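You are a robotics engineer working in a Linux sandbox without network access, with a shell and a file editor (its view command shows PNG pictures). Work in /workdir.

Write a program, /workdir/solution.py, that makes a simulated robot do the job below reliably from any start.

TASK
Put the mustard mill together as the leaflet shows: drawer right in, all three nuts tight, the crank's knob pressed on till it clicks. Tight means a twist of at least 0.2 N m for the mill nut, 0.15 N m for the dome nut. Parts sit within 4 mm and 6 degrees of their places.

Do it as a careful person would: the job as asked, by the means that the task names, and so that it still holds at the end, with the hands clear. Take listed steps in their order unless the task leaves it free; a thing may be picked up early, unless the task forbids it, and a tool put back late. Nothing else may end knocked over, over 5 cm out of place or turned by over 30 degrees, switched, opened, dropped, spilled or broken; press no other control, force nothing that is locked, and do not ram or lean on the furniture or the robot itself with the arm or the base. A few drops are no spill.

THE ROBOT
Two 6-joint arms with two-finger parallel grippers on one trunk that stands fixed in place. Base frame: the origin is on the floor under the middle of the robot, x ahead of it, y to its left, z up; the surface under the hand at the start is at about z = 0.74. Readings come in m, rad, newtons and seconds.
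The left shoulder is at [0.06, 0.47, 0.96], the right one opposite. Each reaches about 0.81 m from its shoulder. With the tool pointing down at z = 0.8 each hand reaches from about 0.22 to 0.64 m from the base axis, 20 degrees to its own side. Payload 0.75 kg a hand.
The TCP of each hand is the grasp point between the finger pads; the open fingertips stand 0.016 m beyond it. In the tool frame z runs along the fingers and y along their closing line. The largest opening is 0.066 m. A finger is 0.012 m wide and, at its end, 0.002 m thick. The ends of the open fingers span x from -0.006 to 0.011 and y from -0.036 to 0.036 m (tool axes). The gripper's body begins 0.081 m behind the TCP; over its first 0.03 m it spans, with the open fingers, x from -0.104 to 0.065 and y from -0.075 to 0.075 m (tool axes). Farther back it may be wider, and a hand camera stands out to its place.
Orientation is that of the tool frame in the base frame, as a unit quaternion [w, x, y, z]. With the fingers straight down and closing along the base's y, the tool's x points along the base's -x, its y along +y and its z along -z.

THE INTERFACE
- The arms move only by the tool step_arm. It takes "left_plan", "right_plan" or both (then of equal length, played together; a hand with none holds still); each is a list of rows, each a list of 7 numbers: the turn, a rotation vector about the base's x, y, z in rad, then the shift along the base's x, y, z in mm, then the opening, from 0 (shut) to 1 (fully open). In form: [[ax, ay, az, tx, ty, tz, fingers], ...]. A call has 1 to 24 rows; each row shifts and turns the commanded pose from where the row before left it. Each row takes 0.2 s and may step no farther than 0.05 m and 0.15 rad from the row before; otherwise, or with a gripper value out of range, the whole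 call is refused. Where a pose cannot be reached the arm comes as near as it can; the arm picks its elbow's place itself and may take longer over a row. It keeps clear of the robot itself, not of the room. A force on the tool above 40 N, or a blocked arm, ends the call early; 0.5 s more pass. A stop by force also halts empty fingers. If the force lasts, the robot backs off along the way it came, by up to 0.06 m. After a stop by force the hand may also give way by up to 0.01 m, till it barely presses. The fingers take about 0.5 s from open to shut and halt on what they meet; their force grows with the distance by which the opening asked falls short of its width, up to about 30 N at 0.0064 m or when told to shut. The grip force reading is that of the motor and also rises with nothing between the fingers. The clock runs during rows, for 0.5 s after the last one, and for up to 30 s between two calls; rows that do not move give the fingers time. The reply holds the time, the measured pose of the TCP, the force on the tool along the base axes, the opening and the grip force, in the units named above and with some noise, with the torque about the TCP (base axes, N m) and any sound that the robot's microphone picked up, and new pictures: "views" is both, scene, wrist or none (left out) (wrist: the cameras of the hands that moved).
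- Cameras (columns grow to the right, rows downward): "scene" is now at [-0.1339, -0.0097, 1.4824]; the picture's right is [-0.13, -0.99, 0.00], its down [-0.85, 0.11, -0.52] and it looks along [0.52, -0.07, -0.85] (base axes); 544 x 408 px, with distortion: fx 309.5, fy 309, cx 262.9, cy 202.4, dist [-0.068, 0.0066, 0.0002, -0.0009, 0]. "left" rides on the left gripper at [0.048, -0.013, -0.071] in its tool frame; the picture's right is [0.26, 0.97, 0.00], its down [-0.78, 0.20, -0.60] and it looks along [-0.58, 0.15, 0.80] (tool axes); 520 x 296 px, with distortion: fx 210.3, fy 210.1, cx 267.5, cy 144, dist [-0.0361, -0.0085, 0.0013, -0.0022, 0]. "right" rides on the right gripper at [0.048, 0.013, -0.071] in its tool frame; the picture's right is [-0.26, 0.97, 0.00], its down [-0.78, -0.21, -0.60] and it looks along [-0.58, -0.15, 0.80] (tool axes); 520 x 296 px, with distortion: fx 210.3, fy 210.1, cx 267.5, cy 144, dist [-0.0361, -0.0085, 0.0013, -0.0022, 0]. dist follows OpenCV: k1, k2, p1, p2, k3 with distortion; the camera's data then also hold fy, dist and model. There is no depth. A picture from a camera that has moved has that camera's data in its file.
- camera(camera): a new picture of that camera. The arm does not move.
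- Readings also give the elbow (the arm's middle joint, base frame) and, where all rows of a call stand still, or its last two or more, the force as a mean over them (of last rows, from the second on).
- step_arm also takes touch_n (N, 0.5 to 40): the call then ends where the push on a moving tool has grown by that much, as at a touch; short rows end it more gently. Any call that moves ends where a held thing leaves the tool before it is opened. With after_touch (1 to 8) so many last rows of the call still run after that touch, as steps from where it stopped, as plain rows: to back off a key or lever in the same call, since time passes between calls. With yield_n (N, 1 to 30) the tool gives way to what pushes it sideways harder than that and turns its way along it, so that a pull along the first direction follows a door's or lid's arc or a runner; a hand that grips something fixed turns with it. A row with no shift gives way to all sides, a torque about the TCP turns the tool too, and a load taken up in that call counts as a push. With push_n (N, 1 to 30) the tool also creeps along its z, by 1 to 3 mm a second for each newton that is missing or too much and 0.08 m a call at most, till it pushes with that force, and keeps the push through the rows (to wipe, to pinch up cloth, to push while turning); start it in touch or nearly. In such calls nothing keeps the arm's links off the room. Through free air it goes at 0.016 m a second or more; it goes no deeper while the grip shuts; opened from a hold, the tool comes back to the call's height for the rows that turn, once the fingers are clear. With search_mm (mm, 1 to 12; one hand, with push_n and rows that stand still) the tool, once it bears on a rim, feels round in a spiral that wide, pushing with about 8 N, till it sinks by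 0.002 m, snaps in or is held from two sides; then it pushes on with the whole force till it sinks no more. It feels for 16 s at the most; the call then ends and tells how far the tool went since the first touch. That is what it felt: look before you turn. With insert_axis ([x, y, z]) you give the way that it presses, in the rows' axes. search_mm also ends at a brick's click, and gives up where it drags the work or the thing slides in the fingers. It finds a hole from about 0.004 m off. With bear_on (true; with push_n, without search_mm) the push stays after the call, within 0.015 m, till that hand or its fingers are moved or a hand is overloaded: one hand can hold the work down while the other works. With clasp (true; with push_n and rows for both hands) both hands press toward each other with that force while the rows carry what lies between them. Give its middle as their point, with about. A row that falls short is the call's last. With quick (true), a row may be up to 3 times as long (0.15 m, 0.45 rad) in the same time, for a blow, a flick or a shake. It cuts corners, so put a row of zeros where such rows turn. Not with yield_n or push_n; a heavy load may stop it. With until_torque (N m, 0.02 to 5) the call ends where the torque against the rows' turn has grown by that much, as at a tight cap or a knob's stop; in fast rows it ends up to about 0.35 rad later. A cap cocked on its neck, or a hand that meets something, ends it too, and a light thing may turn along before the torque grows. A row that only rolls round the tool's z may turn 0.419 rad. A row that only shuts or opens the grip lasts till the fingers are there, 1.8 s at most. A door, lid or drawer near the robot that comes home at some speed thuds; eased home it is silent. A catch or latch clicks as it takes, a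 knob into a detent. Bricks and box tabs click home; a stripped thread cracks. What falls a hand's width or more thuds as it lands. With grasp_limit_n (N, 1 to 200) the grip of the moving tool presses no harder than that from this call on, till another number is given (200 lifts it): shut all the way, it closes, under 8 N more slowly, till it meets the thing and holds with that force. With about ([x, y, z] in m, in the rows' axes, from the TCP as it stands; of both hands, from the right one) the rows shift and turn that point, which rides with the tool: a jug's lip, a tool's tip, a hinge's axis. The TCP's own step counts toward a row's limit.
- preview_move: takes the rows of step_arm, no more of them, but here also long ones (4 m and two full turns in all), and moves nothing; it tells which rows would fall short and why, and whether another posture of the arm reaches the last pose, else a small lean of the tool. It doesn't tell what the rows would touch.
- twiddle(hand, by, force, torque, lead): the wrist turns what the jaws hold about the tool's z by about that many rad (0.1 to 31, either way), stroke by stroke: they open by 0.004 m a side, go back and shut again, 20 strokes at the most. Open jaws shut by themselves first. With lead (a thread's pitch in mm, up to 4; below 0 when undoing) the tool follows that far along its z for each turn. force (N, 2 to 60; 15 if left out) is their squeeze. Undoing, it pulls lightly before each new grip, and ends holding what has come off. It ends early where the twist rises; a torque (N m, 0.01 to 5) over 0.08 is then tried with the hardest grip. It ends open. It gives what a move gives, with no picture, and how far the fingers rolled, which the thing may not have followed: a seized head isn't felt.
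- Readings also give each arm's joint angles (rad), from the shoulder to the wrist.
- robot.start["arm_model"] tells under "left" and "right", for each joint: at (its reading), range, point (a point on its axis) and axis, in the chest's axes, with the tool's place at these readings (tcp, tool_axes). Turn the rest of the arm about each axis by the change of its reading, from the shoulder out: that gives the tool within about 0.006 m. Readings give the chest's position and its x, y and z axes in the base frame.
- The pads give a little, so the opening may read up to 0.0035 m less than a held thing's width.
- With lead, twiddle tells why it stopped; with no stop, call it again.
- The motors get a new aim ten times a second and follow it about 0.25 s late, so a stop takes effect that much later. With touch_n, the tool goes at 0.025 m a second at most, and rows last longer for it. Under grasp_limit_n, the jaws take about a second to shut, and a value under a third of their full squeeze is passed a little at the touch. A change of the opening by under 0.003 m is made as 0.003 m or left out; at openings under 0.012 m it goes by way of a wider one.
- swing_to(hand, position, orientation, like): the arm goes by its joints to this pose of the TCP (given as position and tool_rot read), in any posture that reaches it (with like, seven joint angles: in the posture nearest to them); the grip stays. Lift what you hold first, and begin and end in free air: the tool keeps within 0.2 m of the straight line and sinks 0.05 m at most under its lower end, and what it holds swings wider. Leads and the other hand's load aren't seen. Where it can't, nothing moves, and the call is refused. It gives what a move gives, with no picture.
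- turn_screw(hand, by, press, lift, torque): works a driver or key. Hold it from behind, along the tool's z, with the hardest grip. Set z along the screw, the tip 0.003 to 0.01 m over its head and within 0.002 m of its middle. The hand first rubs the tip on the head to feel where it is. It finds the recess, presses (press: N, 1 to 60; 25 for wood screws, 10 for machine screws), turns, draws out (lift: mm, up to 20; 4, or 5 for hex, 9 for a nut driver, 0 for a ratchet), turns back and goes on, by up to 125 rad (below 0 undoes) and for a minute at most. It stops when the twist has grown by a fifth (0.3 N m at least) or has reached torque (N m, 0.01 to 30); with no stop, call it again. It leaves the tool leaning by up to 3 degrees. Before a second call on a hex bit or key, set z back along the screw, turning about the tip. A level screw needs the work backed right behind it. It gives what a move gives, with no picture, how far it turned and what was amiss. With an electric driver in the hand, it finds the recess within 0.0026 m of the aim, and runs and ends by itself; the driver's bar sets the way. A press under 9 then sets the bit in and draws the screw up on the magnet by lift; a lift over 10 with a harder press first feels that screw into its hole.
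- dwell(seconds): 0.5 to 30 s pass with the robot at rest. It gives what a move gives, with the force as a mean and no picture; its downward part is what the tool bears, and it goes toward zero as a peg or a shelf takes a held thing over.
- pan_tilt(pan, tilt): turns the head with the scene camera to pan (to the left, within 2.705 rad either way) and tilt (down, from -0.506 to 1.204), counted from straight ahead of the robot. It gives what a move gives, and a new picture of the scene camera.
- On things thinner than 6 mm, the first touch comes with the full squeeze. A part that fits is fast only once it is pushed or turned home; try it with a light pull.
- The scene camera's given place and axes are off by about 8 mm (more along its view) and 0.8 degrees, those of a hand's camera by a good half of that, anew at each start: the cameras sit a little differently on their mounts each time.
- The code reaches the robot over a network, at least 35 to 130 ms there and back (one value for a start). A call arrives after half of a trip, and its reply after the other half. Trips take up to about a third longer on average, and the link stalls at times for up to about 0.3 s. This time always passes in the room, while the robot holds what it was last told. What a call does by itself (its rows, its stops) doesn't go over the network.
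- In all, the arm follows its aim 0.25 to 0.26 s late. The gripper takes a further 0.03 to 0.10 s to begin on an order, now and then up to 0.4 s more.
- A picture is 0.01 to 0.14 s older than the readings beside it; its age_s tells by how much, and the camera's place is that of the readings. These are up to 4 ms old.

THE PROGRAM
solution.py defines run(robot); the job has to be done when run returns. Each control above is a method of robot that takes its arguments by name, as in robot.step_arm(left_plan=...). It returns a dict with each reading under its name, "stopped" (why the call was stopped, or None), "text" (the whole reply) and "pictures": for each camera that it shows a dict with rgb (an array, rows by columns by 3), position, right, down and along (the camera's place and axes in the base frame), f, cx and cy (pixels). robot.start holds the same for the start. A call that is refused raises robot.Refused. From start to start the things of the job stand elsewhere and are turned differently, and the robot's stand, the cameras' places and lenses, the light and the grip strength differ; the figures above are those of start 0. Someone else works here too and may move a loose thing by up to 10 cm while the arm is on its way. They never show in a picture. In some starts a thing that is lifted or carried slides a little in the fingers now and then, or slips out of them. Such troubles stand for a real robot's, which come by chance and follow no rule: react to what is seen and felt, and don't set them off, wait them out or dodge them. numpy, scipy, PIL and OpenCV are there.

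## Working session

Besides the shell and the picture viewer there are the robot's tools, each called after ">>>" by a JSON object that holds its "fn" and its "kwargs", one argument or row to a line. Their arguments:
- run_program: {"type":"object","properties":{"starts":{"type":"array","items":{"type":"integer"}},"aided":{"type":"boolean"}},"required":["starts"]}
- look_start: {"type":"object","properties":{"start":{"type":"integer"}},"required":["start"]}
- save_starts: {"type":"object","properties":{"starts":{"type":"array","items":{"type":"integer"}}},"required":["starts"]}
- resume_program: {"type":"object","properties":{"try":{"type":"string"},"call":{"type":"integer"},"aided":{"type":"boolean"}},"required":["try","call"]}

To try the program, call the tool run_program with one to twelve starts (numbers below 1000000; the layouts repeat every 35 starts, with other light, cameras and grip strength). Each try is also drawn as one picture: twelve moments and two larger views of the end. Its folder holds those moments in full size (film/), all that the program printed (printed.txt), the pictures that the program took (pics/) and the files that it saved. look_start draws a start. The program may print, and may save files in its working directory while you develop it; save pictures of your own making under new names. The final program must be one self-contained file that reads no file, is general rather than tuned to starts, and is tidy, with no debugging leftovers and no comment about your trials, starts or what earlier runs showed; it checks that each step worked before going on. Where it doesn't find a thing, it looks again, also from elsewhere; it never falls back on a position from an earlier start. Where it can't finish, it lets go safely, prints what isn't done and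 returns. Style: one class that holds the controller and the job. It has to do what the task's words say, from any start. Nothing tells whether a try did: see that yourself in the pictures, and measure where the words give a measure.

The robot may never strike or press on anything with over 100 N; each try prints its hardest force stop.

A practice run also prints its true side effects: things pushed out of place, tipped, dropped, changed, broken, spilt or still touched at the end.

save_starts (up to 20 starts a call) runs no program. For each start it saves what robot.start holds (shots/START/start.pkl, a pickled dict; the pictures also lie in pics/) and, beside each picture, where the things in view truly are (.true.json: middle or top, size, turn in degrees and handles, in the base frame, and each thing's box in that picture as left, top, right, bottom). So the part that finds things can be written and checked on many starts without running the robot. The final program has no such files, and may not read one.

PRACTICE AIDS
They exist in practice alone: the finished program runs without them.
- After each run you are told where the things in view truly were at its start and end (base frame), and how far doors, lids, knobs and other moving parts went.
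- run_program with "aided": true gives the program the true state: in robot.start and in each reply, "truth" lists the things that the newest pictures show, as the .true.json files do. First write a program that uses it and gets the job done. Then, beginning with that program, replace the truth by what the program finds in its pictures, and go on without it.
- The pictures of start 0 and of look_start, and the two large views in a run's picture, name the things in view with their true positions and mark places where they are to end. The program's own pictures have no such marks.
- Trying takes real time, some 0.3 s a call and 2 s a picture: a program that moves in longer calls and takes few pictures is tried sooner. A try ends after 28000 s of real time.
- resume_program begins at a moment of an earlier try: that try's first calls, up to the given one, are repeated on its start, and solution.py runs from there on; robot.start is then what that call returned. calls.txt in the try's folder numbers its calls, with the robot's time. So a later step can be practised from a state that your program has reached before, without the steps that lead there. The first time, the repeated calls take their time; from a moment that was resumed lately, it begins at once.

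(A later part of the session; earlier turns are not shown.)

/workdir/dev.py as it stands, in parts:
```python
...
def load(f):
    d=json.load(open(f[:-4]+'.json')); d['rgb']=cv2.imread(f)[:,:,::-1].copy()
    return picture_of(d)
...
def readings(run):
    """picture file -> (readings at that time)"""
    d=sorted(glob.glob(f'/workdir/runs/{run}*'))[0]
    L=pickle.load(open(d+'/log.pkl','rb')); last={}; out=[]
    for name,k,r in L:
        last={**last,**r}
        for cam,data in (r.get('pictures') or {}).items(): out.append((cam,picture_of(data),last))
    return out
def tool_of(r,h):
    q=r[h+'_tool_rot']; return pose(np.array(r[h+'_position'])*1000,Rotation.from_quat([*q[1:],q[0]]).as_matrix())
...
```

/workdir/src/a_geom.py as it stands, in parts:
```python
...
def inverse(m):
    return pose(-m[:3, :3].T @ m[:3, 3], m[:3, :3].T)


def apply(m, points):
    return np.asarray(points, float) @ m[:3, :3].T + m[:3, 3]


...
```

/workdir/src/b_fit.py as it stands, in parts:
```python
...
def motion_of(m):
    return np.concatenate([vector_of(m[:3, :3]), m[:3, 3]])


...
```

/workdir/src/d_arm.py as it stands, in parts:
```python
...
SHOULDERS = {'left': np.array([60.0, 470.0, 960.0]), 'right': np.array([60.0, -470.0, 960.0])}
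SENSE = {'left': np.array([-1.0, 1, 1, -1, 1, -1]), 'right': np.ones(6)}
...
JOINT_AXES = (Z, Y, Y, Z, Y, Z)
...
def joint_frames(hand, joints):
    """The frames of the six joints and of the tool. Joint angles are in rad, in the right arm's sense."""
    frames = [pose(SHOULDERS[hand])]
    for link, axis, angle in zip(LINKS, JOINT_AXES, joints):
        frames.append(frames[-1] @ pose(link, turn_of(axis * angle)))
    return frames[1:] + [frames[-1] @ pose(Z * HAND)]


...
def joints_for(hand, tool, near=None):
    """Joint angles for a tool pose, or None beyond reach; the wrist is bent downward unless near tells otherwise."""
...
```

```bash
cd /workdir && cat src/b_fit.py src/c0_hand.py src/d_arm.py
```

```text
# ---------------------------------------------------------------- fitting shapes to pictures

WHITE, TABLE, WALNUT, BEECH, IRON, BLACK, GREY, BRASS, RED, STEEL, FINGER = range(11)
COLOURS = np.array([(195, 193, 186), (112, 68, 46), (135, 84, 48), (160, 122, 75), (50, 50, 51), (36, 36, 38),
                    (68, 68, 68), (148, 108, 22), (135, 38, 34), (130, 130, 130), (26, 25, 23)], float)
TONES = np.log(COLOURS + 40)

# view: the shape's pose in the camera's frame; doubt: its covariance; match: the share of edges that were found
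Fit = namedtuple('Fit', 'view doubt match count')
Samples = namedtuple('Samples', 'points pixels normals weights contrast')


def doubt_of(frame, turns, shifts):
    """Covariance of a small motion (rad, mm), from spreads about and along the axes of a frame."""
    axes, carry = frame[:3, :3], np.zeros((6, 6))
    carry[:3, :3] = carry[3:, 3:] = axes
    carry[3:, :3] = np.cross(frame[:3, 3], axes.T).T
    carry = carry * np.concatenate([np.radians(turns) * np.ones(3), shifts * np.ones(3)])
    return carry @ carry.T


def motion_of(m):
    return np.concatenate([vector_of(m[:3, :3]), m[:3, 3]])


def visible_edges(picture, shape, around):
    """The edges of a shape that nothing hides, with the change of colour to expect across each."""
    points, tangents, weights = edges_seen_from(shape, np.zeros(3))
    pixels = project(picture.lens, points)
    keep = in_frame(picture, pixels, 4) & (points[:, 2] > 15)
    points, tangents, weights, pixels = points[keep], tangents[keep], weights[keep], pixels[keep]
    step = project(picture.lens, points + 0.05 * tangents) - pixels
    length = np.linalg.norm(step, axis=1) * SPACING / 0.05
    normals = unit(step[:, ::-1] * (1, -1))
    world = join(shape, *around)
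    rays = rays_of(picture.lens, np.concatenate([pixels - 0.7 * normals, pixels + 0.7 * normals]))
    depth, colour = (a.reshape(2, -1) for a in cast(world, np.zeros(3), rays))
    keep = (depth.max(0) > points[:, 2] * 0.988 - 0.5) & (colour != FINGER).all(0)
    keep &= (depth.min(0) < points[:, 2] * 1.04 + 4)
    plain = (colour[0] == colour[1]) | (colour < 0).any(0) | (colour == STEEL).any(0)
    contrast = np.where(plain[:, None], 0.0, TONES[colour[1]] - TONES[colour[0]])
    weights = weights * np.clip(length / 3, 0.05, 1.3)
    return Samples(points[keep], pixels[keep], normals[keep], weights[keep], contrast[keep])


def edge_strength(change, contrast):
    """How well changes of tone per pixel (samples x ... x 3) answer the contrast expected, from 0 to 1."""
    shape = (len(contrast),) + (1,) * (change.ndim - 2)
    size = np.linalg.norm(contrast, axis=1).reshape(shape)
    along = (change * unit(contrast).reshape(shape + (3,))).sum(-1)
    full = np.sqrt((change * change).sum(-1))
    strength = np.where(size > 0.45, np.maximum(along, 0.2 * full), full)
    return strength, strength / (strength + 0.05 + 0.05 * size)


def edge_candidates(picture, samples, reach):
    """For each sample the offsets along its normal of the four strongest edges, and their worth."""
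    offsets = np.arange(-reach - 1, reach + 1.01, 0.5)
    tangents = samples.normals[:, ::-1] * (1, -1)
    grid = samples.pixels[:, None] + offsets[:, None] * samples.normals[:, None]
    tones = sum(sample(picture.tone, grid + k * tangents[:, None]) for k in (-1.2, 0, 1.2)) / 3
    strength, worth = edge_strength(tones[:, 2:] - tones[:, :-2], samples.contrast)
    before, middle, after = strength[:, :-2], strength[:, 1:-1], strength[:, 2:]
    worth = np.where((middle > before) & (middle >= after) & (middle > 0.02), worth[:, 1:-1], 0)
    places = offsets[2:-2] + 0.25 * (before - after) / np.minimum(before - 2 * middle + after, -1e-6)
    best = np.argsort(-worth, 1)[:, :4]
    return np.take_along_axis(places, best, 1), np.take_along_axis(worth, best, 1)


def pixel_motion(lens, points):
    """How the points' pixels move with a small motion of the shape: points x 2 x 6."""
    moves = [np.cross(axis, points) for axis in np.eye(3)] + [np.tile(axis, (len(points), 1)) for axis in np.eye(3)]
    pixels = project(lens, points)
    return np.stack([(project(lens, points + 1e-4 * m) - pixels) / 1e-4 for m in moves], -1)


def likely_motions(picture, samples, doubt, count):
    """Tries a lattice of motions within the doubt, and gives those that put most edges on edges."""
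    pick = np.searchsorted(np.cumsum(samples.weights), np.linspace(0, samples.weights.sum(), 92)[1:-1])
    points, normals = samples.points[pick], samples.normals[pick]
    variances, axes = np.linalg.eigh(doubt)
    root = axes * np.sqrt(np.maximum(variances, 0))
    slopes = (pixel_motion(picture.lens, points) * normals[:, :, None]).sum(1) @ root
    variances, axes = np.linalg.eigh(slopes.T @ slopes / len(pick))
    spreads, step = np.sqrt(np.maximum(variances, 1e-9)), 1.2
    while np.prod(2 * (3 * spreads // step) + 1) > 7000:
        step *= 1.1
    lattice = np.stack(np.meshgrid(*[np.arange(-n, n + 1) for n in 3 * spreads // step]), -1).reshape(-1, 6) * step
    lattice = lattice[((lattice / spreads) ** 2).sum(1) < 11]
    motions = lattice / spreads @ (root @ axes).T
    pixels = project(picture.lens, points + np.cross(motions[:, None, :3], points) + motions[:, None, 3:])
    tone, gap = cv2.GaussianBlur(picture.tone, (0, 0), 0.35 * step), 0.3 + 0.6 * step
    change = 0.4 * (sample(tone, pixels + gap * normals) - sample(tone, pixels - gap * normals))
    score = edge_strength(change.transpose(1, 0, 2), samples.contrast[pick])[1].mean(0)
    score -= 0.006 * ((lattice / spreads) ** 2).sum(1)
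    chosen, least = [], score.max() - 0.1
    while len(chosen) < count and score.max() > least:
        chosen.append(score.argmax())
        score[np.linalg.norm(lattice - lattice[chosen[-1]], axis=1) < 1.5 + step] = -1
    return motions[chosen]


def settle(picture, shape, expected, doubt, view, around, rounds=((6, 2.4), (4, 1.4), (3, 0.8), (2, 0.6))):
    """Draws the shape's edges onto those in the picture, weighing that against where it was expected."""
    prior = np.linalg.inv(doubt + doubt_of(expected, 1e-3, 1e-3))
    for reach, scatter in rounds:
        samples = visible_edges(picture, moved(shape, view), around)
        if len(samples.points) < 8:
            return Fit(expected, doubt, 0.0, 0)
        places, worth = edge_candidates(picture, samples, reach)
        slopes = (pixel_motion(picture.lens, samples.points) * samples.normals[:, :, None]).sum(1)
        so_far, motion = motion_of(view @ inverse(expected)), np.zeros(6)
        for _ in range(4):
            misses = places - (slopes @ motion)[:, None]
            belief = worth ** 2 * np.exp(-0.5 * (misses / scatter) ** 2)
            belief /= belief.sum(1, keepdims=True) + 0.04
            trust = samples.weights * belief.sum(1) / (1.5 * scatter) ** 2
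            wanted = (belief * places).sum(1) / np.maximum(belief.sum(1), 1e-9)
            knowledge = slopes.T @ (slopes * trust[:, None]) + prior
            motion = np.linalg.solve(knowledge, slopes.T @ (trust * wanted) - prior @ so_far)
        middle = samples.points.mean(0)
        view = pose(motion[3:] + np.cross(motion[:3], middle)) @ turned_about(middle, turn_of(motion[:3])) @ view
    found = (np.minimum(2 * worth, 1) * np.exp(-0.5 * (misses / 0.8) ** 2)).max(1)
    return Fit(view, np.linalg.inv(knowledge), np.average(found, weights=samples.weights), samples.weights.sum())


def surprise(view, expected, doubt):
    """The squared distance of a view from the one expected, in standard deviations."""
    at_part = inverse(pose(expected[:3, 3]))
    carry = np.eye(6)
    carry[3:, :3] = np.cross(at_part[:3, 3], np.eye(3)).T
    motion = np.concatenate([vector_of(view[:3, :3] @ expected[:3, :3].T), view[:3, 3] - expected[:3, 3]])
    return motion @ np.linalg.solve(carry @ (doubt + doubt_of(expected, 0.05, 0.05)) @ carry.T, motion)


def fit(picture, shape, expected, doubt, around=(), tries=3):
    """Finds a shape near the view expected; around are shapes, in the camera's frame, that hide or back it."""
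    samples = visible_edges(picture, moved(shape, expected), around)
    if len(samples.points) < 8:
        return Fit(expected, doubt, 0.0, 0)
    middle, fits = samples.points.mean(0), []
    for motion in likely_motions(picture, samples, doubt, tries):
        start = pose(motion[3:] + np.cross(motion[:3], middle)) @ turned_about(middle, turn_of(motion[:3])) @ expected
        fits.append(settle(picture, shape, expected, doubt, start, around))
    return max(fits, key=lambda f: f.match * min(1, 1.5 * f.count / samples.weights.sum()) ** 0.5
               - 0.003 * surprise(f.view, expected, doubt))


# ---------------------------------------------------------------- the gripper, in the tool's frame

def fingers(width, colour=FINGER, grow=0.0):
    """Both fingers at this opening, with the edges that the hand's camera sees against the board."""
    parts = []
    for side in (1, -1):
        def at(x, y, z, out=(0, 0, 0)):
            return x + grow * out[0], side * (width / 2 + y + grow * out[1]), z + grow * out[2]
        wedge = [at(x, y, z, (dx, dy, dz)) for x, z, dx, dz, inner, outer in
                 ((9.5, 14.2, 1, 1, 0.1, 1.5), (-0.3, 14.2, -1, 1, 0.1, 1.5), (20.1, -38.7, 1, 0, 5.3, 24.9),
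                  (-30.4, -68.7, -1, 0, 8.5, 24.9), (20.0, -80.0, 1, 0, 9.5, 24.9)) for y, dy in ((inner, -1), (outer, 1))]
        knuckle = [at(x, y, z, (0.5, dy / 2, 0)) for x, z in ((19, -39), (26.7, -46), (29, -52), (27.5, -57), (20, -64))
                   for y, dy in ((5.8, -1), (25, 1))]
        parts += [block(wedge, colour), block(knuckle, FINGER), line(wedge[0], wedge[2], spacing=1.1),
                  line(wedge[1], wedge[5]), line(wedge[2], wedge[6], spacing=3)]
    return join(*parts)


# ---------------------------------------------------------------- the arms

SHOULDERS = {'left': np.array([60.0, 470.0, 960.0]), 'right': np.array([60.0, -470.0, 960.0])}
SENSE = {'left': np.array([-1.0, 1, 1, -1, 1, -1]), 'right': np.ones(6)}
UPPER_ARM, FOREARM, HAND = np.array([59.6, 0.0, 300.0]), 300.0, 199.7
LINKS = (np.zeros(3), np.zeros(3), UPPER_ARM, Z * FOREARM, np.zeros(3), np.zeros(3))
JOINT_AXES = (Z, Y, Y, Z, Y, Z)
LIMITS = np.array([(-3.054, 3.054), (-1.815, 1.221), (0.035, 3.106), (-3.054, 3.054), (-1.832, 2.199), (-3.054, 3.054)])
DOWN = np.diag([-1.0, 1.0, -1.0])


def joint_frames(hand, joints):
    """The frames of the six joints and of the tool. Joint angles are in rad, in the right arm's sense."""
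    frames = [pose(SHOULDERS[hand])]
    for link, axis, angle in zip(LINKS, JOINT_AXES, joints):
        frames.append(frames[-1] @ pose(link, turn_of(axis * angle)))
    return frames[1:] + [frames[-1] @ pose(Z * HAND)]


def tool_at(hand, joints):
    return joint_frames(hand, joints)[-1]


def joints_for(hand, tool, near=None):
    """Joint angles for a tool pose, or None beyond reach; the wrist is bent downward unless near tells otherwise."""
    wrist = tool[:3, 3] - HAND * tool[:3, 2] - SHOULDERS[hand]
    upper, crook = np.linalg.norm(UPPER_ARM), np.arctan2(UPPER_ARM[0], UPPER_ARM[2])
    cosine = (wrist @ wrist - upper ** 2 - FOREARM ** 2) / (2 * upper * FOREARM)
    if abs(cosine) > 0.9995:
        return None
    bend, waist = np.arccos(cosine), np.arctan2(wrist[1], wrist[0])
    lift = (np.arctan2(np.hypot(wrist[0], wrist[1]), wrist[2]) - crook
            - np.arctan2(FOREARM * np.sin(bend), upper + FOREARM * np.cos(bend)))
    w = (turn_of(Z * waist) @ turn_of(Y * (lift + bend + crook))).T @ tool[:3, :3]
    options = [np.array([waist, lift, bend + crook, np.arctan2(s * w[1, 2], s * w[0, 2]),
                         s * np.arccos(np.clip(w[2, 2], -1, 1)), np.arctan2(s * w[2, 1], -s * w[2, 0])]) for s in (1, -1)]
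    return options[0] if near is None else min(options, key=lambda q: np.abs(q - near).sum())


def aimed(azimuth, lean, roll=0.0):
    """Tool axes with the fingers leaning from straight down toward the azimuth; unrolled, the camera trails."""
    return turn(Z, azimuth) @ turn(Y, -lean) @ DOWN @ turn(Z, roll)
```

```bash
cd /workdir && cat m_body.py && sed -n 1,80p t_m.py && cat x_base.py && cat mk.sh
```

```text
def build_body(d):
    x0=d['x0']; H=d['H']
    parts=[box(x0,d['x1'],-d['bw'],d['bw'],0,d['base'],IRON,spacing=4),
      box(d['tf'],d['tb'],-d['tw'],d['tw'],d['H0'],H,WALNUT,spacing=3,bores=[(0,0,d['rr'])]),
      circle(d['rr'],H),circle(d['rb'],d['Hr'],weight=.5),circle(d['rh'],d['Hr']),
      box(-35,35,-35,35,d['H0'],d['Hr'],WALNUT,0)]
    for sg in (1,-1):
        parts.append(prism([(d['wf'],sg*d['wo']),(d['wf'],sg*d['wi']),(d['wf']+d['wc'],sg*d['wj']),(d['wb'],sg*d['wj']),(d['wb'],sg*d['wo'])],d['base'],d['H0'],WALNUT,.5,spacing=3))
        parts.append(lathe([(d['rs'],H,.5),(d['rs'],d['top']-1,0),(d['rs']-1,d['top'],.7),(0,d['top'],0)],STEEL,at=(0,sg*d['sy'])))
    parts.append(moved(outline(rectangle(d['l0'],d['l1'],-d['lw'],d['lw']),0),pose((d['tf']-.3,0,0),turn(Y,-90))))
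    cx=d['cx']
    parts.append(box(cx-155,cx+155,-380,380,-8,0,WHITE,1,spacing=8)); parts.append(box(cx-195,cx+300,-480,480,-20,-8,TABLE,0))
    return join(*parts)
BD=dict(x0=-118,x1=62,bw=78,cx=-70,H=65.5,base=9.5,tf=-50.5,tb=53,tw=70,H0=50.5,rr=28.6,rb=28,Hr=58,rh=4.5,wf=-49,wb=50,wi=31,wj=29,wc=4,wo=68,rs=3.8,sy=54,top=146,l0=52,l1=64,lw=35)
BD=dict(x0=-118.3,x1=62,bw=78,cx=-70,H=64.2,base=8,tf=-50.4,tb=53,tw=70.3,H0=48,rr=28.1,rb=29,Hr=56.3,rh=4,wf=-50,wb=50.6,wi=32,wj=29.3,wc=5,wo=68,rs=4,sy=54.9,top=145.2,l0=48.4,l1=62.4,lw=36)
exec(open('dev.py').read())
def hexagon(r,a0=0): return [(r*np.cos(a),r*np.sin(a)) for a in np.radians(a0+60*np.arange(6))]
M={}
def nut(d): return lathe([(d['ri'],0,.5),(d['rc'],0,1),(d['rc'],d['hc'],0),(d['r']-.6,d['hc'],0),(d['r'],d['hc']+.7,0),(d['r'],d['h']-.7,0),(d['r']-.6,d['h'],1),(d['ri'],d['h'],1),(d['ri'],0,0)],BRASS)
M['mill nut']=(nut,dict(r=13,h=14,ri=4.4,rc=9,hc=3.5),(0,0,7),0,20)
def dome(d): return lathe([(4,0,0),(d['r'],0,1),(d['r'],d['h1'],0),(d['r2'],d['h2'],0),(d['r3'],d['h3'],0),(0,d['h'],0)],STEEL)
M['dome nut']=(dome,dict(r=13,h1=13,r2=12,h2=16.3,r3=9.5,h3=18.2,h=19),(0,0,9.5),0,20)
def knob(d): return lathe([(0,16,0),(d['ri']-1,16,0),(d['ri'],0,1),(d['r1'],0,1),(d['r'],d['h0'],0),(d['r'],d['h1'],0),(d['r2'],d['h2'],0),(d['r3'],d['h'],0),(0,d['h'],0)],WALNUT)
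M['crank knob']=(knob,dict(ri=5,r1=11.3,r=13,h0=1.8,h1=29,r2=11.8,h2=32,r3=9,h=34),(0,0,17),0,26)
def pillar(d): return lathe([(d['ri'],0,1),(d['r'],0,1),(d['r'],d['h'],1),(d['ri'],d['h'],1),(d['ri'],0,0)],BLACK)
M['black pillar']=(pillar,dict(r=9,ri=5,h=58),(0,0,29),0,36)
def ring(d): return lathe([(d['rb'],0,1),(d['r0'],0,1),(d['r'],1.5,0),(d['r'],d['h1'],1),(d['r1'],d['h'],.5),(d['ri'],d['h'],1),(d['rb'],d['hb'],1),(d['rb'],0,0)],GREY)
M['grinding ring']=(ring,dict(rb=19,r0=26,r=27,h1=24.5,r1=25.5,h=26,ri=23.5,hb=4),(0,0,13),0,36)
def cone(d): return join(lathe([(0,0,0),(3,0,0),(3,d['h0'],0),(d['r0'],d['h0'],1),(d['r'],d['h1'],1),(d['r2'],d['h2'],1),(0,d['h2'],0)],GREY),
   lathe([(d['rs'],d['h2'],1),(d['rs'],d['h3'],1),(d['rh'],d['h3'],0),(d['rh'],d['h4'],.5),(d['rt'],d['h4'],0),(d['rt'],d['h']-1,0),(d['rt']-1,d['h'],1),(0,d['h'],0)],STEEL))
M['grinding cone']=(cone,dict(h0=3,r0=16,r=17.3,h1=6,r2=10,h2=28,rs=7,h3=99,rh=5.5,h4=109,rt=3.8,h=123),(0,0,61.5),0,70)
def hopper(d): return lathe([(28,0,0),(d['r0'],0,1),(d['r1'],d['h1'],0),(d['r'],d['h']-1.5,0),(d['r']-.6,d['h'],0),(d['r4'],d['h'],.5),(d['rn'],d['hn'],.3),(d['rn'],d['hm'],0),(28,d['hm'],0),(28,0,0)],BRASS)
M['brass hopper']=(hopper,dict(r0=30.4,r1=30.4,h1=23,r=41.5,h=50,r4=39,rn=23,hn=19,hm=10),(0,0,25),0,52)
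def bridge(d):
    holes=[(0,0,d['rc']),(d['s'],0,d['ri']),(-d['s'],0,d['ri'])]
    return join(box(-d['l'],d['l'],-d['w'],d['w'],0,d['h'],IRON,bores=holes),*[circle(r,z,(x,y)) for x,y,r in holes for z in (0,d['h'])])
M['mill bridge']=(bridge,dict(l=68,w=13,h=10,rc=7.8,s=55,ri=4.8),(0,0,5),0,74)
def crank(d):
    h=d['h']
    return join(lathe([(6,0,0),(d['r'],0,1),(d['r'],h,1),(6,h,0),(6,0,0)],RED),outline(hexagon(d['rh'],A0),h,spacing=1.2),
      lathe([(0,d['z0'],0),(d['r2'],d['z0'],1),(d['r2'],d['h2'],1),(0,d['h2'],0)],RED,at=(d['L'],0)),
      lathe([(d['rp'],d['h2'],.5),(d['rp'],d['hp']-1,0),(d['rp']-1,d['hp'],1),(0,d['hp'],0)],STEEL,at=(d['L'],0)),
      box(11,d['L']-7,-d['w'],d['w'],d['za'],d['ha'],RED,0),*[line((13,y,z),(d['L']-9,y,z)) for y in (-d['w'],d['w']) for z in (d['za'],d['ha'])])
A0=0
M['red crank']=(crank,dict(h=10,r=14,rh=6.3,z0=0,r2=11,h2=10,L=76,rp=4,hp=26,w=7,za=0,ha=10),(36.5,0,13),0,58)
def drawer(d):
    w,L,h,t=d['w'],d['L'],d['h'],d['t']
    walls=[box(0,L,-w,-w+t,0,h,BEECH,0),box(0,L,w-t,w,0,h,BEECH,0),box(L-t,L,-w,w,0,h,BEECH,0),box(0,d['tf'],-w,w,0,h,BEECH,0),box(0,L,-w,w,0,4,BEECH,0)]
    ed=[outline(rectangle(0,L,-w,w),z) for z in (0,h)]+[outline(rectangle(d['tf'],L-t,-w+t,w-t),h)]+[line((L,y,0),(L,y,h)) for y in (-w,w)]
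    k=lathe([(d['rk'],0,.5),(d['rk'],d['k1'],0),(d['rK'],d['k2'],1),(d['rK'],d['k3'],0),(d['rK']-2,d['k4'],1),(0,d['k4'],0)],BRASS)
    return join(*walls,*ed,box(-d['p'],0,-d['pw'],d['pw'],d['p0'],d['ph'],BEECH),moved(k,pose((-d['p'],0,d['kz']),turn(Y,-90))))
M['mill drawer']=(drawer,dict(w=27.5,L=86,h=32,t=3.5,tf=3.5,rk=4.3,k1=9,rK=8,k2=10,k3=20,k4=22,p=8,pw=35,p0=0,ph=36,kz=19),(28,0,18),90,70)
def run_part(name,maxd=210,free=None):
    build,d,c,dy,half=M[name]; items=[]; L=part_views(name,maxd)
    for it in L:
        if (it['run'],it['h'])==('011_start2','left'): continue
        o=it['o']; R=turn(Z,o['yaw']+dy); opts=[R]
        if o['tilt']==90: opts=[R@turn(X,90),R@turn(X,-90)]
        elif o['tilt']: opts=[R@turn(Y,-o['tilt'])]
        best=None
        for R in opts:
            W=pose(np.array(o['centre'])*1000,R)@pose(-np.array(c)); ex=inverse(it['cam'])@W
            db=doubt_of(ex@pose(c),.6,.9); ar=it['around']+[moved(box(-225,85,-380,380,-8,-.3,WHITE,0),inverse(it['cam'])@it['W'])]
            f=fit(it['picture'],build(d),ex,db,ar)
            if best is None or f.match>best[0].match: best=(f,ex,db,ar)
        items.append({**it,'view':best[0].view,'expected':best[1],'doubt':best[2],'around':best[3]})
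    print(name,len(items)); d=bundle(build,d,free or list(d),items,sig=1.5,rounds=((4,1.6),(3,1.),(2,.7),(2,.5),(2,.5),(2,.5)))
    items=sorted(items[:max(8,len(items)//2)],key=lambda i:(i['cam'][2,3]-748)/i['d']); ims=[]
    for k in np.linspace(0,len(items)-1,4):
        it=items[int(k)]; s=visible_edges(it['picture'],moved(build(d),it['view']),it['around'])
        pl,w=edge_candidates(it['picture'],s,2); f=(np.minimum(2*w,1)*np.exp(-.5*(pl/.8)**2)).max(1)
        ims.append(upright(it,half,480,pts=s.points,cols=[(0,255*min(1,2*a),255*min(1,2-2*a)) for a in f]))
    return ims
if __name__=='__main__':
    sheet(sum((run_part(n) for n in M if any(a in n for a in sys.argv[1:])),[]),4)

import pickle, time
np.set_printoptions(precision=2, suppress=True, linewidth=200)
class Rig:
    def __init__(s, robot):
        s.r = robot; s.last = dict(robot.start); s.log = [('start', {}, robot.start)]
        s.grip = {'left': 1.0, 'right': 1.0}
        s.aim = {h: s.tool(h) for h in SHOULDERS}
    def tool(s, h):
        q = s.last[h + '_tool_rot']
        return pose(np.array(s.last[h + '_position']) * 1000, Rotation.from_quat([*q[1:], q[0]]).as_matrix())
    def q(s, h): return np.delete(s.last[h + '_joint angles'], 2) * SENSE[h]
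    def call(s, name, **k):
        r = getattr(s.r, name)(**k)
        s.last.update(r)
        s.log.append((name, k, r))
        return r
    def play(s, h, tools, still=0, **k):
        rows = []
        for t in tools:
            a = s.aim[h]
            rows.append([*vector_of(t[:3, :3] @ a[:3, :3].T), *(t[:3, 3] - a[:3, 3]), s.grip[h]]); s.aim[h] = t
        rows += [[0] * 6 + [s.grip[h]]] * still
        rows = [list(map(float, r)) for r in rows]
        while rows:
            kk = dict(k)
            if len(rows) > 24: kk.pop('views', None)
            r = s.call('step_arm', **{h + '_plan': rows[:24]}, **kk); rows = rows[24:]
            bad = [key for key in r if 'reach' in key]
            if r['stopped'] or bad:
                print('STOP', r['stopped'], [r[b] for b in bad]); s.aim[h] = s.tool(h); break
        s.log[-1][2]['aim_' + h] = s.aim[h]
        return r
    def swing(s, h, tool, step=35, **k):
        q0 = joints_for(h, s.aim[h], s.q(h)); q1 = joints_for(h, tool)
        if q1 is None or (q1 < LIMITS[:, 0] + .03).any() or (q1 > LIMITS[:, 1] - .03).any(): print('UNREACHABLE', tool[:3, 3]); return None
        n = 1
        while True:
            ts = [tool_at(h, q0 + (q1 - q0) * i / n) for i in range(n + 1)]
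            if all(np.linalg.norm(a[:3, 3] - b[:3, 3]) < step and np.linalg.norm(vector_of(a[:3, :3] @ b[:3, :3].T)) < 0.14 for a, b in zip(ts, ts[1:])): break
            n += 1
        return s.play(h, ts[1:], **k)
    def line(s, h, tool, step=20, astep=0.1, **k):
        a = s.aim[h]; rv = vector_of(tool[:3, :3] @ a[:3, :3].T); d = tool[:3, 3] - a[:3, 3]
        n = int(max(1, np.ceil(np.linalg.norm(d) / step), np.ceil(np.linalg.norm(rv) / astep)))
        return s.play(h, [pose(a[:3, 3] + d * i / n, turn_of(rv * i / n) @ a[:3, :3]) for i in range(1, n + 1)], **k)
    def fingers(s, h, g, n=4, **k):
        s.grip[h] = g
        return s.play(h, [], still=n, **k)
    def snap(s, h): return s.call('camera', camera=h)
    def truth(s, name): return [o for o in s.last['truth'] if o['name'] == name]
    def save(s): pickle.dump(s.log, open('log.pkl', 'wb'))
    def sync(s, h):
        t = s.tool(h); q = Rotation.from_matrix(t[:3, :3]).as_quat()
        r = s.call('swing_to', hand=h, position=list(map(float, t[:3, 3] / 1000)), orientation=list(map(float, [q[3], *q[:3]])), like=s.last[h + '_joint angles'])
        s.aim[h] = t
        return r
cat src/[a-d]*_*.py x_base.py $1 > solution.py
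```

```bash
cd /workdir && cat dev.py && cat t_k.py && cat t_c2.py | head -70
```

```text
import glob,json,pickle,os,sys,time
for _f in sorted(glob.glob('/workdir/src/[a-d]*_*.py')): exec(compile(open(_f).read(),_f,'exec'))
np.set_printoptions(precision=2, suppress=True, linewidth=200)
def load(f):
    d=json.load(open(f[:-4]+'.json')); d['rgb']=cv2.imread(f)[:,:,::-1].copy()
    return picture_of(d)
def pic(run,n,h): return load(glob.glob(f'/workdir/runs/{run}*/pics/{n:03d}_{h}.png')[0])
def draw(p,px,s=3,cols=None,crop=None,gamma=0.75,flip=False,extra=None,label=None):
    im=(255*(p.rgb[:,:,::-1]/255)**gamma).astype(np.uint8)
    H,W=im.shape[:2]
    x0,y0,x1,y1=crop if crop is not None else (0,0,W,H)
    M=np.array([[s,0,(-x0+.5)*s-.5],[0,s,(-y0+.5)*s-.5]],float)
    im=cv2.warpAffine(im,M,(int((x1-x0)*s),int((y1-y0)*s)),flags=cv2.INTER_CUBIC)
    def dots(px,cols,c0):
        for i,q in enumerate(px):
            u=(M@[*q,1])*16
            if abs(u).max()<1e6: cv2.circle(im,(int(u[0]),int(u[1])),int(16*max(.8,s/5)),c0 if cols is None else tuple(map(int,cols[i])),-1,cv2.LINE_AA,4)
    dots(px,cols,(0,255,0))
    if extra is not None: dots(extra,None,(255,0,255))
    if flip: im=cv2.rotate(im,cv2.ROTATE_180)
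    if label: cv2.putText(im,label,(4,16),0,0.5,(0,255,255),1,cv2.LINE_AA)
    return im
def sheet(ims,cols,out='/workdir/pics/m.png'):
    H=max(i.shape[0] for i in ims);W=max(i.shape[1] for i in ims)
    ims=[cv2.copyMakeBorder(i,0,H-i.shape[0],0,W-i.shape[1],0) for i in ims]
    while len(ims)%cols: ims.append(np.zeros_like(ims[0]))
    cv2.imwrite(out,np.vstack([np.hstack(ims[i:i+cols]) for i in range(0,len(ims),cols)]))
def readings(run):
    """picture file -> (readings at that time)"""
    d=sorted(glob.glob(f'/workdir/runs/{run}*'))[0]
    L=pickle.load(open(d+'/log.pkl','rb')); last={}; out=[]
    for name,k,r in L:
        last={**last,**r}
        for cam,data in (r.get('pictures') or {}).items(): out.append((cam,picture_of(data),last))
    return out
def tool_of(r,h):
    q=r[h+'_tool_rot']; return pose(np.array(r[h+'_position'])*1000,Rotation.from_quat([*q[1:],q[0]]).as_matrix())
def overlay(p,shape,view,around=(),**k):
    s=visible_edges(p,moved(shape,view),around)
    if len(s.points)==0: return draw(p,[],**k)
    pl,w=edge_candidates(p,s,2)
    f=(np.minimum(2*w,1)*np.exp(-.5*(pl/.8)**2)).max(1)
    if k.get('crop')=='auto':
        c=(s.pixels.min(0)+s.pixels.max(0))/2; r=k.pop('half',None) or (s.pixels.max(0)-s.pixels.min(0)).max()/2+10
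        size=k.pop('size',400); k['s']=size/(2*r); k['crop']=(c[0]-r,c[1]-r,c[0]+r,c[1]+r)
    return draw(p,s.pixels,cols=[(0,255*min(1,2*a),255*min(1,2-2*a)) for a in f],**k)
from scipy.spatial import cKDTree
def bundle(build, dims, free, items, rounds=((5,2.),(3,1.),(2,.7),(2,.5),(2,.5)), sig=3.0, verbose=True):
    """items: dicts(picture, view, expected, doubt, around). Refines dims[free] and the views."""
    dims=dict(dims); d0=np.array([dims[k] for k in free],float); nd=len(free)
    for reach,sc in rounds:
        base=build(dims); pert=[build({**dims,k:dims[k]+1e-4}) for k in free]
        data=[]
        for it in items:
            p=it['picture']; sh=moved(base,it['view']); s=visible_edges(p,sh,it.get('around',()))
            if len(s.points)<8: data.append(None); continue
            P0=edges_seen_from(sh,np.zeros(3))[0]; idx=cKDTree(P0).query(s.points)[1]
            Jd=np.zeros((len(idx),nd))
            for j,q in enumerate(pert):
                P1=edges_seen_from(moved(q,it['view']),np.zeros(3))[0]
                if len(P1)==len(P0): Jd[:,j]=((project(p.lens,P1[idx])-s.pixels)*s.normals).sum(1)/1e-4
            Jp=(pixel_motion(p.lens,s.points)*s.normals[:,:,None]).sum(1)
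            pl,w=edge_candidates(p,s,reach)
            prior=np.linalg.inv(it['doubt']+doubt_of(it['expected'],1e-3,1e-3))
            data.append([s,Jd,Jp,pl,w,prior,motion_of(it['view']@inverse(it['expected'])),np.zeros(6)])
        dd=np.zeros(nd); cur=np.array([dims[k] for k in free],float)
        for _ in range(6):
            A=np.eye(nd)/sig**2; b=-(cur-d0)/sig**2; keep=[]; ms=[]
            for D in data:
                if D is None: keep.append(None); continue
                s,Jd,Jp,pl,w,prior,sf,mo=D
                mi=pl-(Jd@dd+Jp@mo)[:,None]; be=w**2*np.exp(-.5*(mi/sc)**2); be/=be.sum(1,keepdims=True)+.04
                tr=s.weights*be.sum(1)/(1.5*sc)**2; wa=(be*pl).sum(1)/np.maximum(be.sum(1),1e-9)
                Hi=np.linalg.inv(Jp.T@(Jp*tr[:,None])+prior); B=Jp.T@(Jd*tr[:,None]); g=Jp.T@(tr*wa)-prior@sf
                A+=Jd.T@(Jd*tr[:,None])-B.T@Hi@B; b+=Jd.T@(tr*wa)-B.T@Hi@g; keep.append((Hi,B,g))
                ms.append(np.average((np.minimum(2*w,1)*np.exp(-.5*(mi/.8)**2)).max(1),weights=s.weights))
            dd=np.linalg.solve(A,b)
            for D,K in zip(data,keep):
                if D: D[7]=K[0]@(K[2]-K[1]@dd)
        for k,v in zip(free,dd): dims[k]+=v
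        for it,D in zip(items,data):
            if D:
                m=D[7]; c=D[0].points.mean(0)
                it['view']=pose(m[3:]+np.cross(m[:3],c))@turned_about(c,turn_of(m[:3]))@it['view']
    if verbose:
        sd=np.sqrt(np.diag(np.linalg.inv(A)))
        print(' '.join(f'{k}={dims[k]:.2f}({s:.2f})' for k,s in zip(free,sd))); print('match',np.array(ms))
    return dims
def rough_fingers(w,grow=7):
    out=[]
    for sg in (1,-1):
        pts=[(x,sg*(w/2+y),z) for x,y,z in [(-4-grow,-grow,17+grow),(9+grow,-grow,17+grow),(-4-grow,2+grow,17+grow),(9+grow,2+grow,17+grow),(-30,-grow,-55),(32,-grow,-55),(-30,28,-55),(32,28,-55)]]
        out.append(block(pts,FINGER))
    return join(*out)
def part_views(name,maxd=200):
    out=[]
    for it in pickle.load(open('/workdir/part_items.pkl','rb')):
        p=Picture(*it['picture'])
        for o in it['truth']:
            if o['name']!=name: continue
            c=apply(inverse(it['cam']),np.array(o['centre'])*1000); px=project(p.lens,c); d=np.linalg.norm(c)
            ar=[moved(fingers(66,grow=1),it['V'])]
            if d<maxd and c[2]>0 and in_frame(p,px,20) and cast(ar[0],np.zeros(3),c[None])[1][0]<0:
                out.append({**it,'picture':p,'o':o,'d':d,'around':ar})
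    return sorted(out,key=lambda i:i['d'])
def upright(it,half,size=380,gamma=.7,pts=None,cols=None):
    c=np.array(it['o']['centre'])*1000; e=it['cam'][:3,3]; f=unit(c-e); r=unit(np.cross(f,Z)); dn=np.cross(f,r)
    g=(np.arange(size)+.5)/size*2*half-half
    P=c+g[None,:,None]*r+g[:,None,None]*dn
    px=project(it['picture'].lens,apply(inverse(it['cam']),P)).astype(np.float32)
    im=cv2.remap((255*(it['picture'].rgb[:,:,::-1]/255)**gamma).astype(np.uint8),px,None,cv2.INTER_CUBIC)
    if pts is not None:
        for i,q in enumerate(apply(it['cam'],pts)-e):
            q=q/(q@f)*np.linalg.norm(c-e); u=((np.array([q@r,q@dn])+half)/2/half*size-.5)*16
            cv2.circle(im,(int(u[0]),int(u[1])),17,tuple(map(int,cols[i])),-1,cv2.LINE_AA,4)
    cv2.putText(im,f"el{np.degrees(np.arcsin(-f[2])):.0f} d{it['d']:.0f} az{heading(f):.0f} y{it['o']['yaw']:.0f} t{it['o']['tilt']}",(4,14),0,0.45,(255,0,0),1,cv2.LINE_AA)
    return im
exec(open('dev.py').read()); exec(open('m_body.py').read())
def mount_of(L,h):
    l=[(p,r) for hh,p,r in L if hh==h][1:6]
    T=inverse(l[0][0].given)@tool_of(l[0][1],h); db=doubt_of(np.eye(4),(.3,.5,.5),(3,3,7)); V=T
    for p,r in l[:0:-1]:
        f=fit(p,fingers(r[h+'_gripper_width']*1000,BLACK),V,db,[moved(box(-900,900,-900,900,500,510,WHITE,0),T@turned_about((0,0,0),turn(Y,-35)))]); V,db=f.view,f.doubt; print(round(f.match,2),inverse(V)[:3,3]-inverse(T)[:3,3],end=' ')
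    return T,V
def axis_of(r):
    b=[o for o in r['truth'] if o['name']=='mill body'][0]; return np.array([b['centre'][0]*1000+28,b['centre'][1]*1000,748])
if __name__=='__main__':
    items=[]; body=build_body(BD)
    for run in ('011_start2','011_start4','011_start7','011_start20'):
        L=readings(run); W=pose(axis_of(L[0][2]))
        for h in ('right','left'):
            T,V=mount_of(L,h); print(run,h,inverse(V)[:3,3]-inverse(T)[:3,3])
            for hh,p,r in L:
                if hh!=h or r.get('tag')!='body': continue
                ex=V@inverse(tool_of(r,h))@W; ar=[moved(fingers(66,grow=1),V)]; db=doubt_of(V,3,7)
                f=fit(p,body,ex,db,ar,tries=5)
                items.append(dict(picture=p,view=f.view,expected=ex,doubt=db,around=ar,r={k:v for k,v in r.items() if k!='pictures'},h=h,run=run,V=V,T=T,W=W,f=f))
            print(np.array([it['f'].match for it in items if it['run']==run and it['h']==h]))
    pickle.dump([{**it,'picture':tuple(it['picture']),'around':None,'f':tuple(it['f'])} for it in items],open('body_items.pkl','wb'))
    sheet([overlay(it['picture'],body,it['view'],it['around'],s=1,flip=True,label=f"{it['f'].match:.2f}") for it in items[32:64:3]][:9],3)
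exec(open('dev.py').read())
def torques(F):
    ms=[(1,F[1][:3,3]*.3+F[2][:3,3]*.7,0.8),(2,F[2][:3,3]*.5+F[4][:3,3]*.5,0.8),(4,F[4][:3,3]*.5+F[6][:3,3]*.5,0.3),(5,apply(F[6],(-15,0,-100)),0.6)]
    return np.array([sum(np.cross(c-F[j][:3,3],-Z*9.81e-3*m)@(F[j][:3,:3]@JOINT_AXES[j]) for k,c,m in ms if k>=j) for j in range(6)])
for run in ('011_start2','011_start4','011_start7','011_start20'):
    L=pickle.load(open(f'runs/{run}/log.pkl','rb'))
    for h in SHOULDERS:
        D=[];prev=None
        for n,k,r in L:
            if 'aim_'+h not in r: continue
            q=np.delete(r[h+'_joint angles'],2)*SENSE[h]; qc=joints_for(h,r['aim_'+h],q); qm=joints_for(h,tool_of(r,h),q)
            if prev is not None: D.append((qm-qc,qm-prev,torques(joint_frames(h,qm)),len(k[h+'_plan'])))
            prev=qm
        lag,mv,tq,n=map(np.array,zip(*D)); s=''
        for j in range(6):
            ok=np.abs(mv[:,j])>.03; sg=np.sign(mv[ok,j]); t=tq[ok,j]
            A=np.stack([1+0*sg,-sg,t,-sg*abs(t)],1); c=np.linalg.solve(A.T@A+np.diag([.3,.01,.05,.05]),A.T@(lag[ok,j]*1000))
            s+=f' | {c[0]:.0f} {c[1]:.1f} {c[2]:.1f} {c[3]:.1f} ({np.std(lag[ok,j]*1000-A@c):.1f})'
        print(run[4:],h[0],s)
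print(tq.mean(0),tq.std(0))
```

View /workdir/start0/pics/000_scene.png

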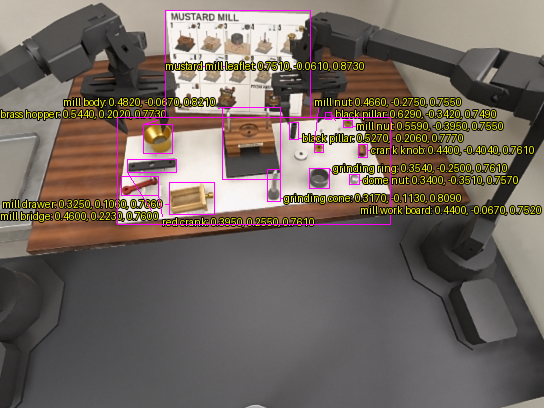

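```bash
cd /workdir && sed -n 1,45p e2.py && cat > t1.py <<'E'
exec(open('dev.py').read())
L=readings('011_start4')
for h in ('right','left'):
    l=[(p,r) for hh,p,r in L if hh==h]
    M=np.array([motion_of(inverse(tool_of(r,h))@p.given) for p,r in l])
    print(h,M.mean(0),M.std(0)*[57,57,57,1,1,1])
    r=l[5][1]; print({k:v for k,v in r.items() if k.startswith(h)})
    D=np.array([joints_for(h,tool_of(r,h),np.delete(r[h+'_joint angles'],2)*SENSE[h])-np.delete(r[h+'_joint angles'],2)*SENSE[h] for p,r in l])*1000
    print(D.mean(0),D.std(0))
print(r.keys()); print(r['truth'][:3])
E
python3 t1.py
```

```text
def hull_points():
    pts = []
    for sg in (1, -1):
        for z, x0, x1, t in ((16, -6, 11, 3), (0, -10, 14, 8), (-20, -18, 20, 14), (-50, -32, 34, 27), (-80, -25, 25, 27)):
            for x in np.linspace(x0, x1, 3):
                for y in (33, 33 + t): pts.append((x, sg * y, z))
    for z in (-81, -111):
        for x in (-25, 0, 25):
            for y in (-75, -40, 0, 40, 75): pts.append((x, y, z))
        for x in (-104, -70, 65):
            for y in (-25, 0, 25): pts.append((x, y, z))
    pts += [(60, 0, -65), (60, 25, -65), (60, -25, -65)]
    return np.array(pts, float)
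HULL = hull_points()
def clearance(T, things):
    P = apply(T, HULL); d = (P[:, 2] - 748).min()
    for o in things:
        if 'board' in o['name']: continue
        s = np.array(o['size']) * 1000
        if o['tilt'] > 40: s = np.array([s.max(), s.max(), s.min()])
        if 'leaflet' in o['name']: s = s * (1, 1, 1.1)
        L = np.abs((P - np.array(o['centre']) * 1000) @ turn(Z, o['yaw'])) - s / 2
        d = min(d, (np.linalg.norm(np.maximum(L, 0), axis=1) + np.minimum(L.max(1), 0)).min())
    d = min(d, (P[:, 0] - 230 + np.maximum(P[:, 2] - 900, 0)).min())
    return d
def feasible(h, T):
    q = joints_for(h, T)
    return q is not None and (q > LIMITS[:, 0] + .12).all() and (q < LIMITS[:, 1] - .12).all() and q[2] > 0.5 and q[4] > 0.3 and abs(q[3]) < 1.5
def run(robot):
    x = Rig(robot); rng = np.random.default_rng(1)
    things = {(o['name'], tuple(o['centre'])): o for o in robot.start['truth']}; things = list(things.values())
    body = [o for o in things if o['name'] == 'mill body'][0]; axis = np.array(body['centre']) * 1000 + (28, 0, 0)
    for h in SHOULDERS: x.sync(h)
    def park(h):
        sg = 1 if h == 'left' else -1
        go(h, pose((300, sg * 400, 1000), DOWN))
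    def go(h, T, **k):
        q0 = joints_for(h, x.aim[h], x.q(h)); q1 = joints_for(h, T)
        if min(clearance(tool_at(h, q0 + (q1 - q0) * s), things) for s in np.linspace(0, 1, 15)) < 18:
            for up in (40, 80, 120, 160):
                a = pose(Z * up) @ x.aim[h]; b = pose(Z * up) @ T
                qa, qb = joints_for(h, a), joints_for(h, b)
                if qa is None or qb is None: return None
                if min(clearance(tool_at(h, qa + (qb - qa) * s), things) for s in np.linspace(0, 1, 15)) > 18: break
            else: return None
right [ -0.45  -0.58   1.76  47.92  12.65 -71.04] [0.06 0.07 0.05 0.24 0.2  0.15]
{'right_position': [0.4459, -0.2811, 0.8237], 'right_tool_rot': [-0.071, -0.704, 0.704, -0.06], 'right_force': [-3.4, -4.0, 1.3], 'right_ft_torque': [0.1, -0.05, 0.14], 'right_gripper_width': 0.0659, 'right_gripper_force': 0.0, 'right_joint angles': [0.525, 0.527, 0.0, 1.644, -0.173, 1.086, -0.955], 'right_elbow': [0.2349, -0.3679, 1.189], "right joints allow a turn about the tool's z of": [4.014, -2.094], 'right_mean force': [-3.35, -2.95, 0.76]}
[ 0.14 -0.05  0.28  0.41 -0.49  0.68] [0.76 0.83 1.29 1.85 1.74 1.76]
left [ -0.54  -0.42   1.26  47.87 -12.57 -72.29] [0.06 0.06 0.04 0.53 0.29 0.15]
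{'left_position': [0.4483, 0.2483, 0.8243], 'left_tool_rot': [-0.071, 0.704, 0.705, 0.061], 'left_force': [-4.1, 3.5, 1.6], 'left_ft_torque': [-0.15, -0.01, -0.08], 'left_gripper_width': 0.0659, 'left_gripper_force': 0.1, 'left_joint angles': [0.585, 0.578, 0.0, 1.548, -0.164, 1.136, -0.908], 'left_elbow': [0.2379, 0.352, 1.179], "left joints allow a turn about the tool's z of": [2.094, -3.84], 'left_mean force': [-4.27, 3.78, 1.33]}
[ 0.02 -0.17  0.28 -0.3  -0.47 -0.27] [0.81 0.96 1.4  1.83 1.45 1.97]
dict_keys(['stopped', 'clock', 'left_position', 'left_tool_rot', 'left_force', 'left_ft_torque', 'left_gripper_width', 'left_gripper_force', 'left_joint angles', 'left_elbow', 'right_position', 'right_tool_rot', 'right_force', 'right_ft_torque', 'right_gripper_width', 'right_gripper_force', 'right_joint angles', 'right_elbow', 'chest position', 'chest axes', 'head pan, tilt', 'truth', 'pictures', 'arm_model', "left joints allow a turn about the tool's z of", 'aim_left', "right joints allow a turn about the tool's z of", 'aim_right', 'left_mean force', 'right_mean force', 'taken', 'tag'])
[{'name': 'mill drawer', 'centre': [0.414, 0.133, 0.766], 'size': [0.07, 0.116, 0.036], 'yaw': -90.0, 'tilt': 0, 'foot_top_z': [0.748, 0.784]}, {'name': 'grinding ring', 'centre': [0.376, -0.18, 0.761], 'size': [0.054, 0.054, 0.026], 'yaw': -64.0, 'tilt': 0, 'foot_top_z': [0.748, 0.774]}, {'name': 'grinding cone', 'centre': [0.371, -0.066, 0.809], 'size': [0.035, 0.035, 0.123], 'yaw': -7.0, 'tilt': 0, 'foot_top_z': [0.748, 0.871]}]
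```

```bash
cd /workdir && cat > t1.py <<'E'
exec(open('dev.py').read())
def torques(F):
    ms=[(1,F[1][:3,3]*.3+F[2][:3,3]*.7,0.8),(2,F[2][:3,3]*.5+F[4][:3,3]*.5,0.8),(4,F[4][:3,3]*.5+F[6][:3,3]*.5,0.3),(5,apply(F[6],(-15,0,-100)),0.6)]
    return np.array([sum(np.cross(c-F[j][:3,3],-Z*9.81e-3*m)@(F[j][:3,:3]@JOINT_AXES[j]) for k,c,m in ms if k>=j) for j in range(6)])
for run in ('011_start2','011_start4','011_start7','011_start20'):
    L=pickle.load(open(f'runs/{run}/log.pkl','rb'))
    for h in SHOULDERS:
        D=[];prev=None
        for n,k,r in L:
            if 'aim_'+h not in r: continue
            q=np.delete(r[h+'_joint angles'],2)*SENSE[h]; qc=joints_for(h,r['aim_'+h],q); qm=joints_for(h,tool_of(r,h),q)
            F=joint_frames(h,qm); f=np.array(r.get(h+'_mean force',r[h+'_force'])); t=np.array(r[h+'_ft_torque'])
            tau=np.array([(np.cross((F[6][:3,3]-F[j][:3,3])/1000,f)+t)@(F[j][:3,:3]@JOINT_AXES[j]) for j in range(6)])
            D.append((qm-qc,tau,torques(F)))
        lag,tau,g=map(np.array,zip(*D)); s=''
        for j in range(6):
            A=np.stack([lag[:,j],g[:,j],1+0*g[:,j]],1); c=np.linalg.solve(A.T@A+np.diag([0,.05,.0]),A.T@tau[:,j])
            s+=f' | {c[0]:.0f} {c[1]:.2f} {c[2]:.2f} ({np.std(tau[:,j]-A@c):.2f}/{np.std(tau[:,j]):.2f})'
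        print(run[4:],h[0],s)
E
python3 t1.py; python3 t_c2.py
```

```text
start2 l  | 53 0.00 -0.10 (0.80/0.84) | 18 0.13 -0.90 (1.21/1.25) | 124 0.82 -3.61 (2.38/2.98) | -4 0.13 -0.05 (0.21/0.21) | -79 -0.92 0.50 (2.10/2.20) | 8 -0.05 -0.05 (0.09/0.12)
start2 r  | 43 0.00 0.06 (0.53/0.56) | 32 0.10 -0.75 (1.49/1.55) | 181 -0.94 1.51 (2.15/2.95) | -10 0.18 -0.01 (0.27/0.27) | -89 -2.45 -0.17 (2.00/2.11) | 12 0.02 0.01 (0.08/0.12)
start4 l  | 69 0.00 0.01 (0.71/0.77) | 18 0.31 -1.93 (1.17/1.28) | 244 -0.39 -0.58 (1.61/3.17) | -20 0.28 -0.09 (0.19/0.21) | -247 1.41 0.50 (1.77/2.20) | 8 0.02 -0.05 (0.07/0.09)
start4 r  | 67 0.00 -0.04 (0.65/0.72) | 56 0.11 -1.47 (1.49/1.67) | 223 -1.60 3.36 (1.52/2.80) | -12 0.12 -0.01 (0.24/0.24) | -129 -0.11 -0.09 (1.80/1.95) | 10 -0.01 -0.02 (0.07/0.10)
start7 l  | 44 0.00 0.10 (0.64/0.68) | 50 0.17 -1.47 (1.05/1.22) | 243 -0.49 -0.06 (1.42/2.55) | -10 0.03 -0.00 (0.24/0.25) | -134 0.48 0.21 (1.67/1.77) | 6 -0.06 -0.01 (0.08/0.10)
start7 r  | 35 0.00 0.10 (0.60/0.62) | 34 0.08 -0.75 (1.40/1.47) | 203 -0.49 0.05 (1.80/2.75) | -24 0.43 0.00 (0.21/0.24) | -111 -0.87 -0.05 (1.86/1.98) | 11 -0.04 -0.00 (0.06/0.10)
start20 l  | 7 0.00 -0.05 (0.71/0.71) | -2 0.24 -1.37 (1.21/1.26) | 196 -0.05 -1.75 (2.08/3.46) | 3 0.09 -0.04 (0.21/0.22) | -164 0.95 0.18 (2.27/2.46) | 4 -0.14 -0.02 (0.08/0.08)
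start20 r  | 44 0.00 -0.05 (0.39/0.44) | 54 0.09 -1.06 (0.99/1.14) | 178 -0.37 -0.13 (1.73/2.38) | -5 0.09 -0.03 (0.22/0.22) | -46 -0.17 -0.09 (1.40/1.42) | 11 -0.03 -0.02 (0.07/0.10)
start2 l  | 2 4.7 0.0 0.0 (2.4) | -1 1.4 2.8 1.4 (4.8) | -2 16.0 2.4 -2.2 (11.3) | 0 2.0 18.2 5.6 (4.6) | 1 2.1 6.9 6.9 (6.2) | 4 8.9 -1.2 1.1 (5.9)
start2 r  | -0 4.2 0.0 0.0 (2.6) | 4 3.9 2.1 1.1 (5.2) | -6 1.6 4.8 2.1 (7.7) | -1 1.3 6.5 7.0 (3.1) | -2 3.3 4.1 -7.1 (5.3) | -1 6.0 1.0 -1.2 (5.0)
start4 l  | 2 4.0 0.0 0.0 (1.8) | 3 3.1 2.1 1.3 (2.7) | 2 2.2 2.6 2.3 (5.7) | -0 0.7 11.6 9.1 (3.1) | -2 3.5 8.9 1.6 (3.9) | 3 6.6 -2.8 -2.0 (4.4)
start4 r  | 1 4.0 0.0 0.0 (2.5) | 5 1.2 1.9 1.5 (2.8) | -9 7.2 5.6 0.8 (4.8) | 0 2.9 8.0 2.9 (3.7) | -1 2.8 6.4 3.0 (4.5) | -1 6.5 -2.4 -0.8 (3.9)
start7 l  | -0 4.0 0.0 0.0 (2.8) | 2 2.3 2.3 1.4 (2.8) | -3 -1.2 3.6 2.7 (4.2) | 2 2.1 6.0 7.7 (5.9) | -1 2.0 -0.2 4.1 (3.6) | -0 8.0 -6.0 -2.0 (6.9)
start7 r  | 0 4.1 0.0 0.0 (2.9) | 2 2.4 2.4 1.3 (3.6) | -1 9.6 3.1 -0.2 (6.4) | -0 2.8 5.9 -0.8 (3.1) | -2 3.3 -0.8 1.7 (4.7) | -1 6.7 -2.8 -1.8 (4.2)
start20 l  | 1 3.0 0.0 0.0 (2.9) | 3 -2.5 2.1 2.1 (4.8) | -6 -4.1 4.8 4.1 (8.0) | 2 4.4 5.0 -3.2 (3.4) | -1 1.7 1.9 6.5 (5.5) | 0 5.0 0.8 -1.7 (3.7)
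start20 r  | -0 4.5 0.0 0.0 (2.4) | -2 0.9 3.0 1.5 (3.4) | 4 3.9 1.0 1.5 (6.5) | -0 2.4 10.1 2.5 (3.1) | 0 2.5 5.1 1.9 (4.7) | -0 6.3 3.2 -2.1 (4.3)
[ 0.    5.91  2.83 -0.04 -0.16  0.  ] [0.   1.21 0.72 0.13 0.27 0.01]
```

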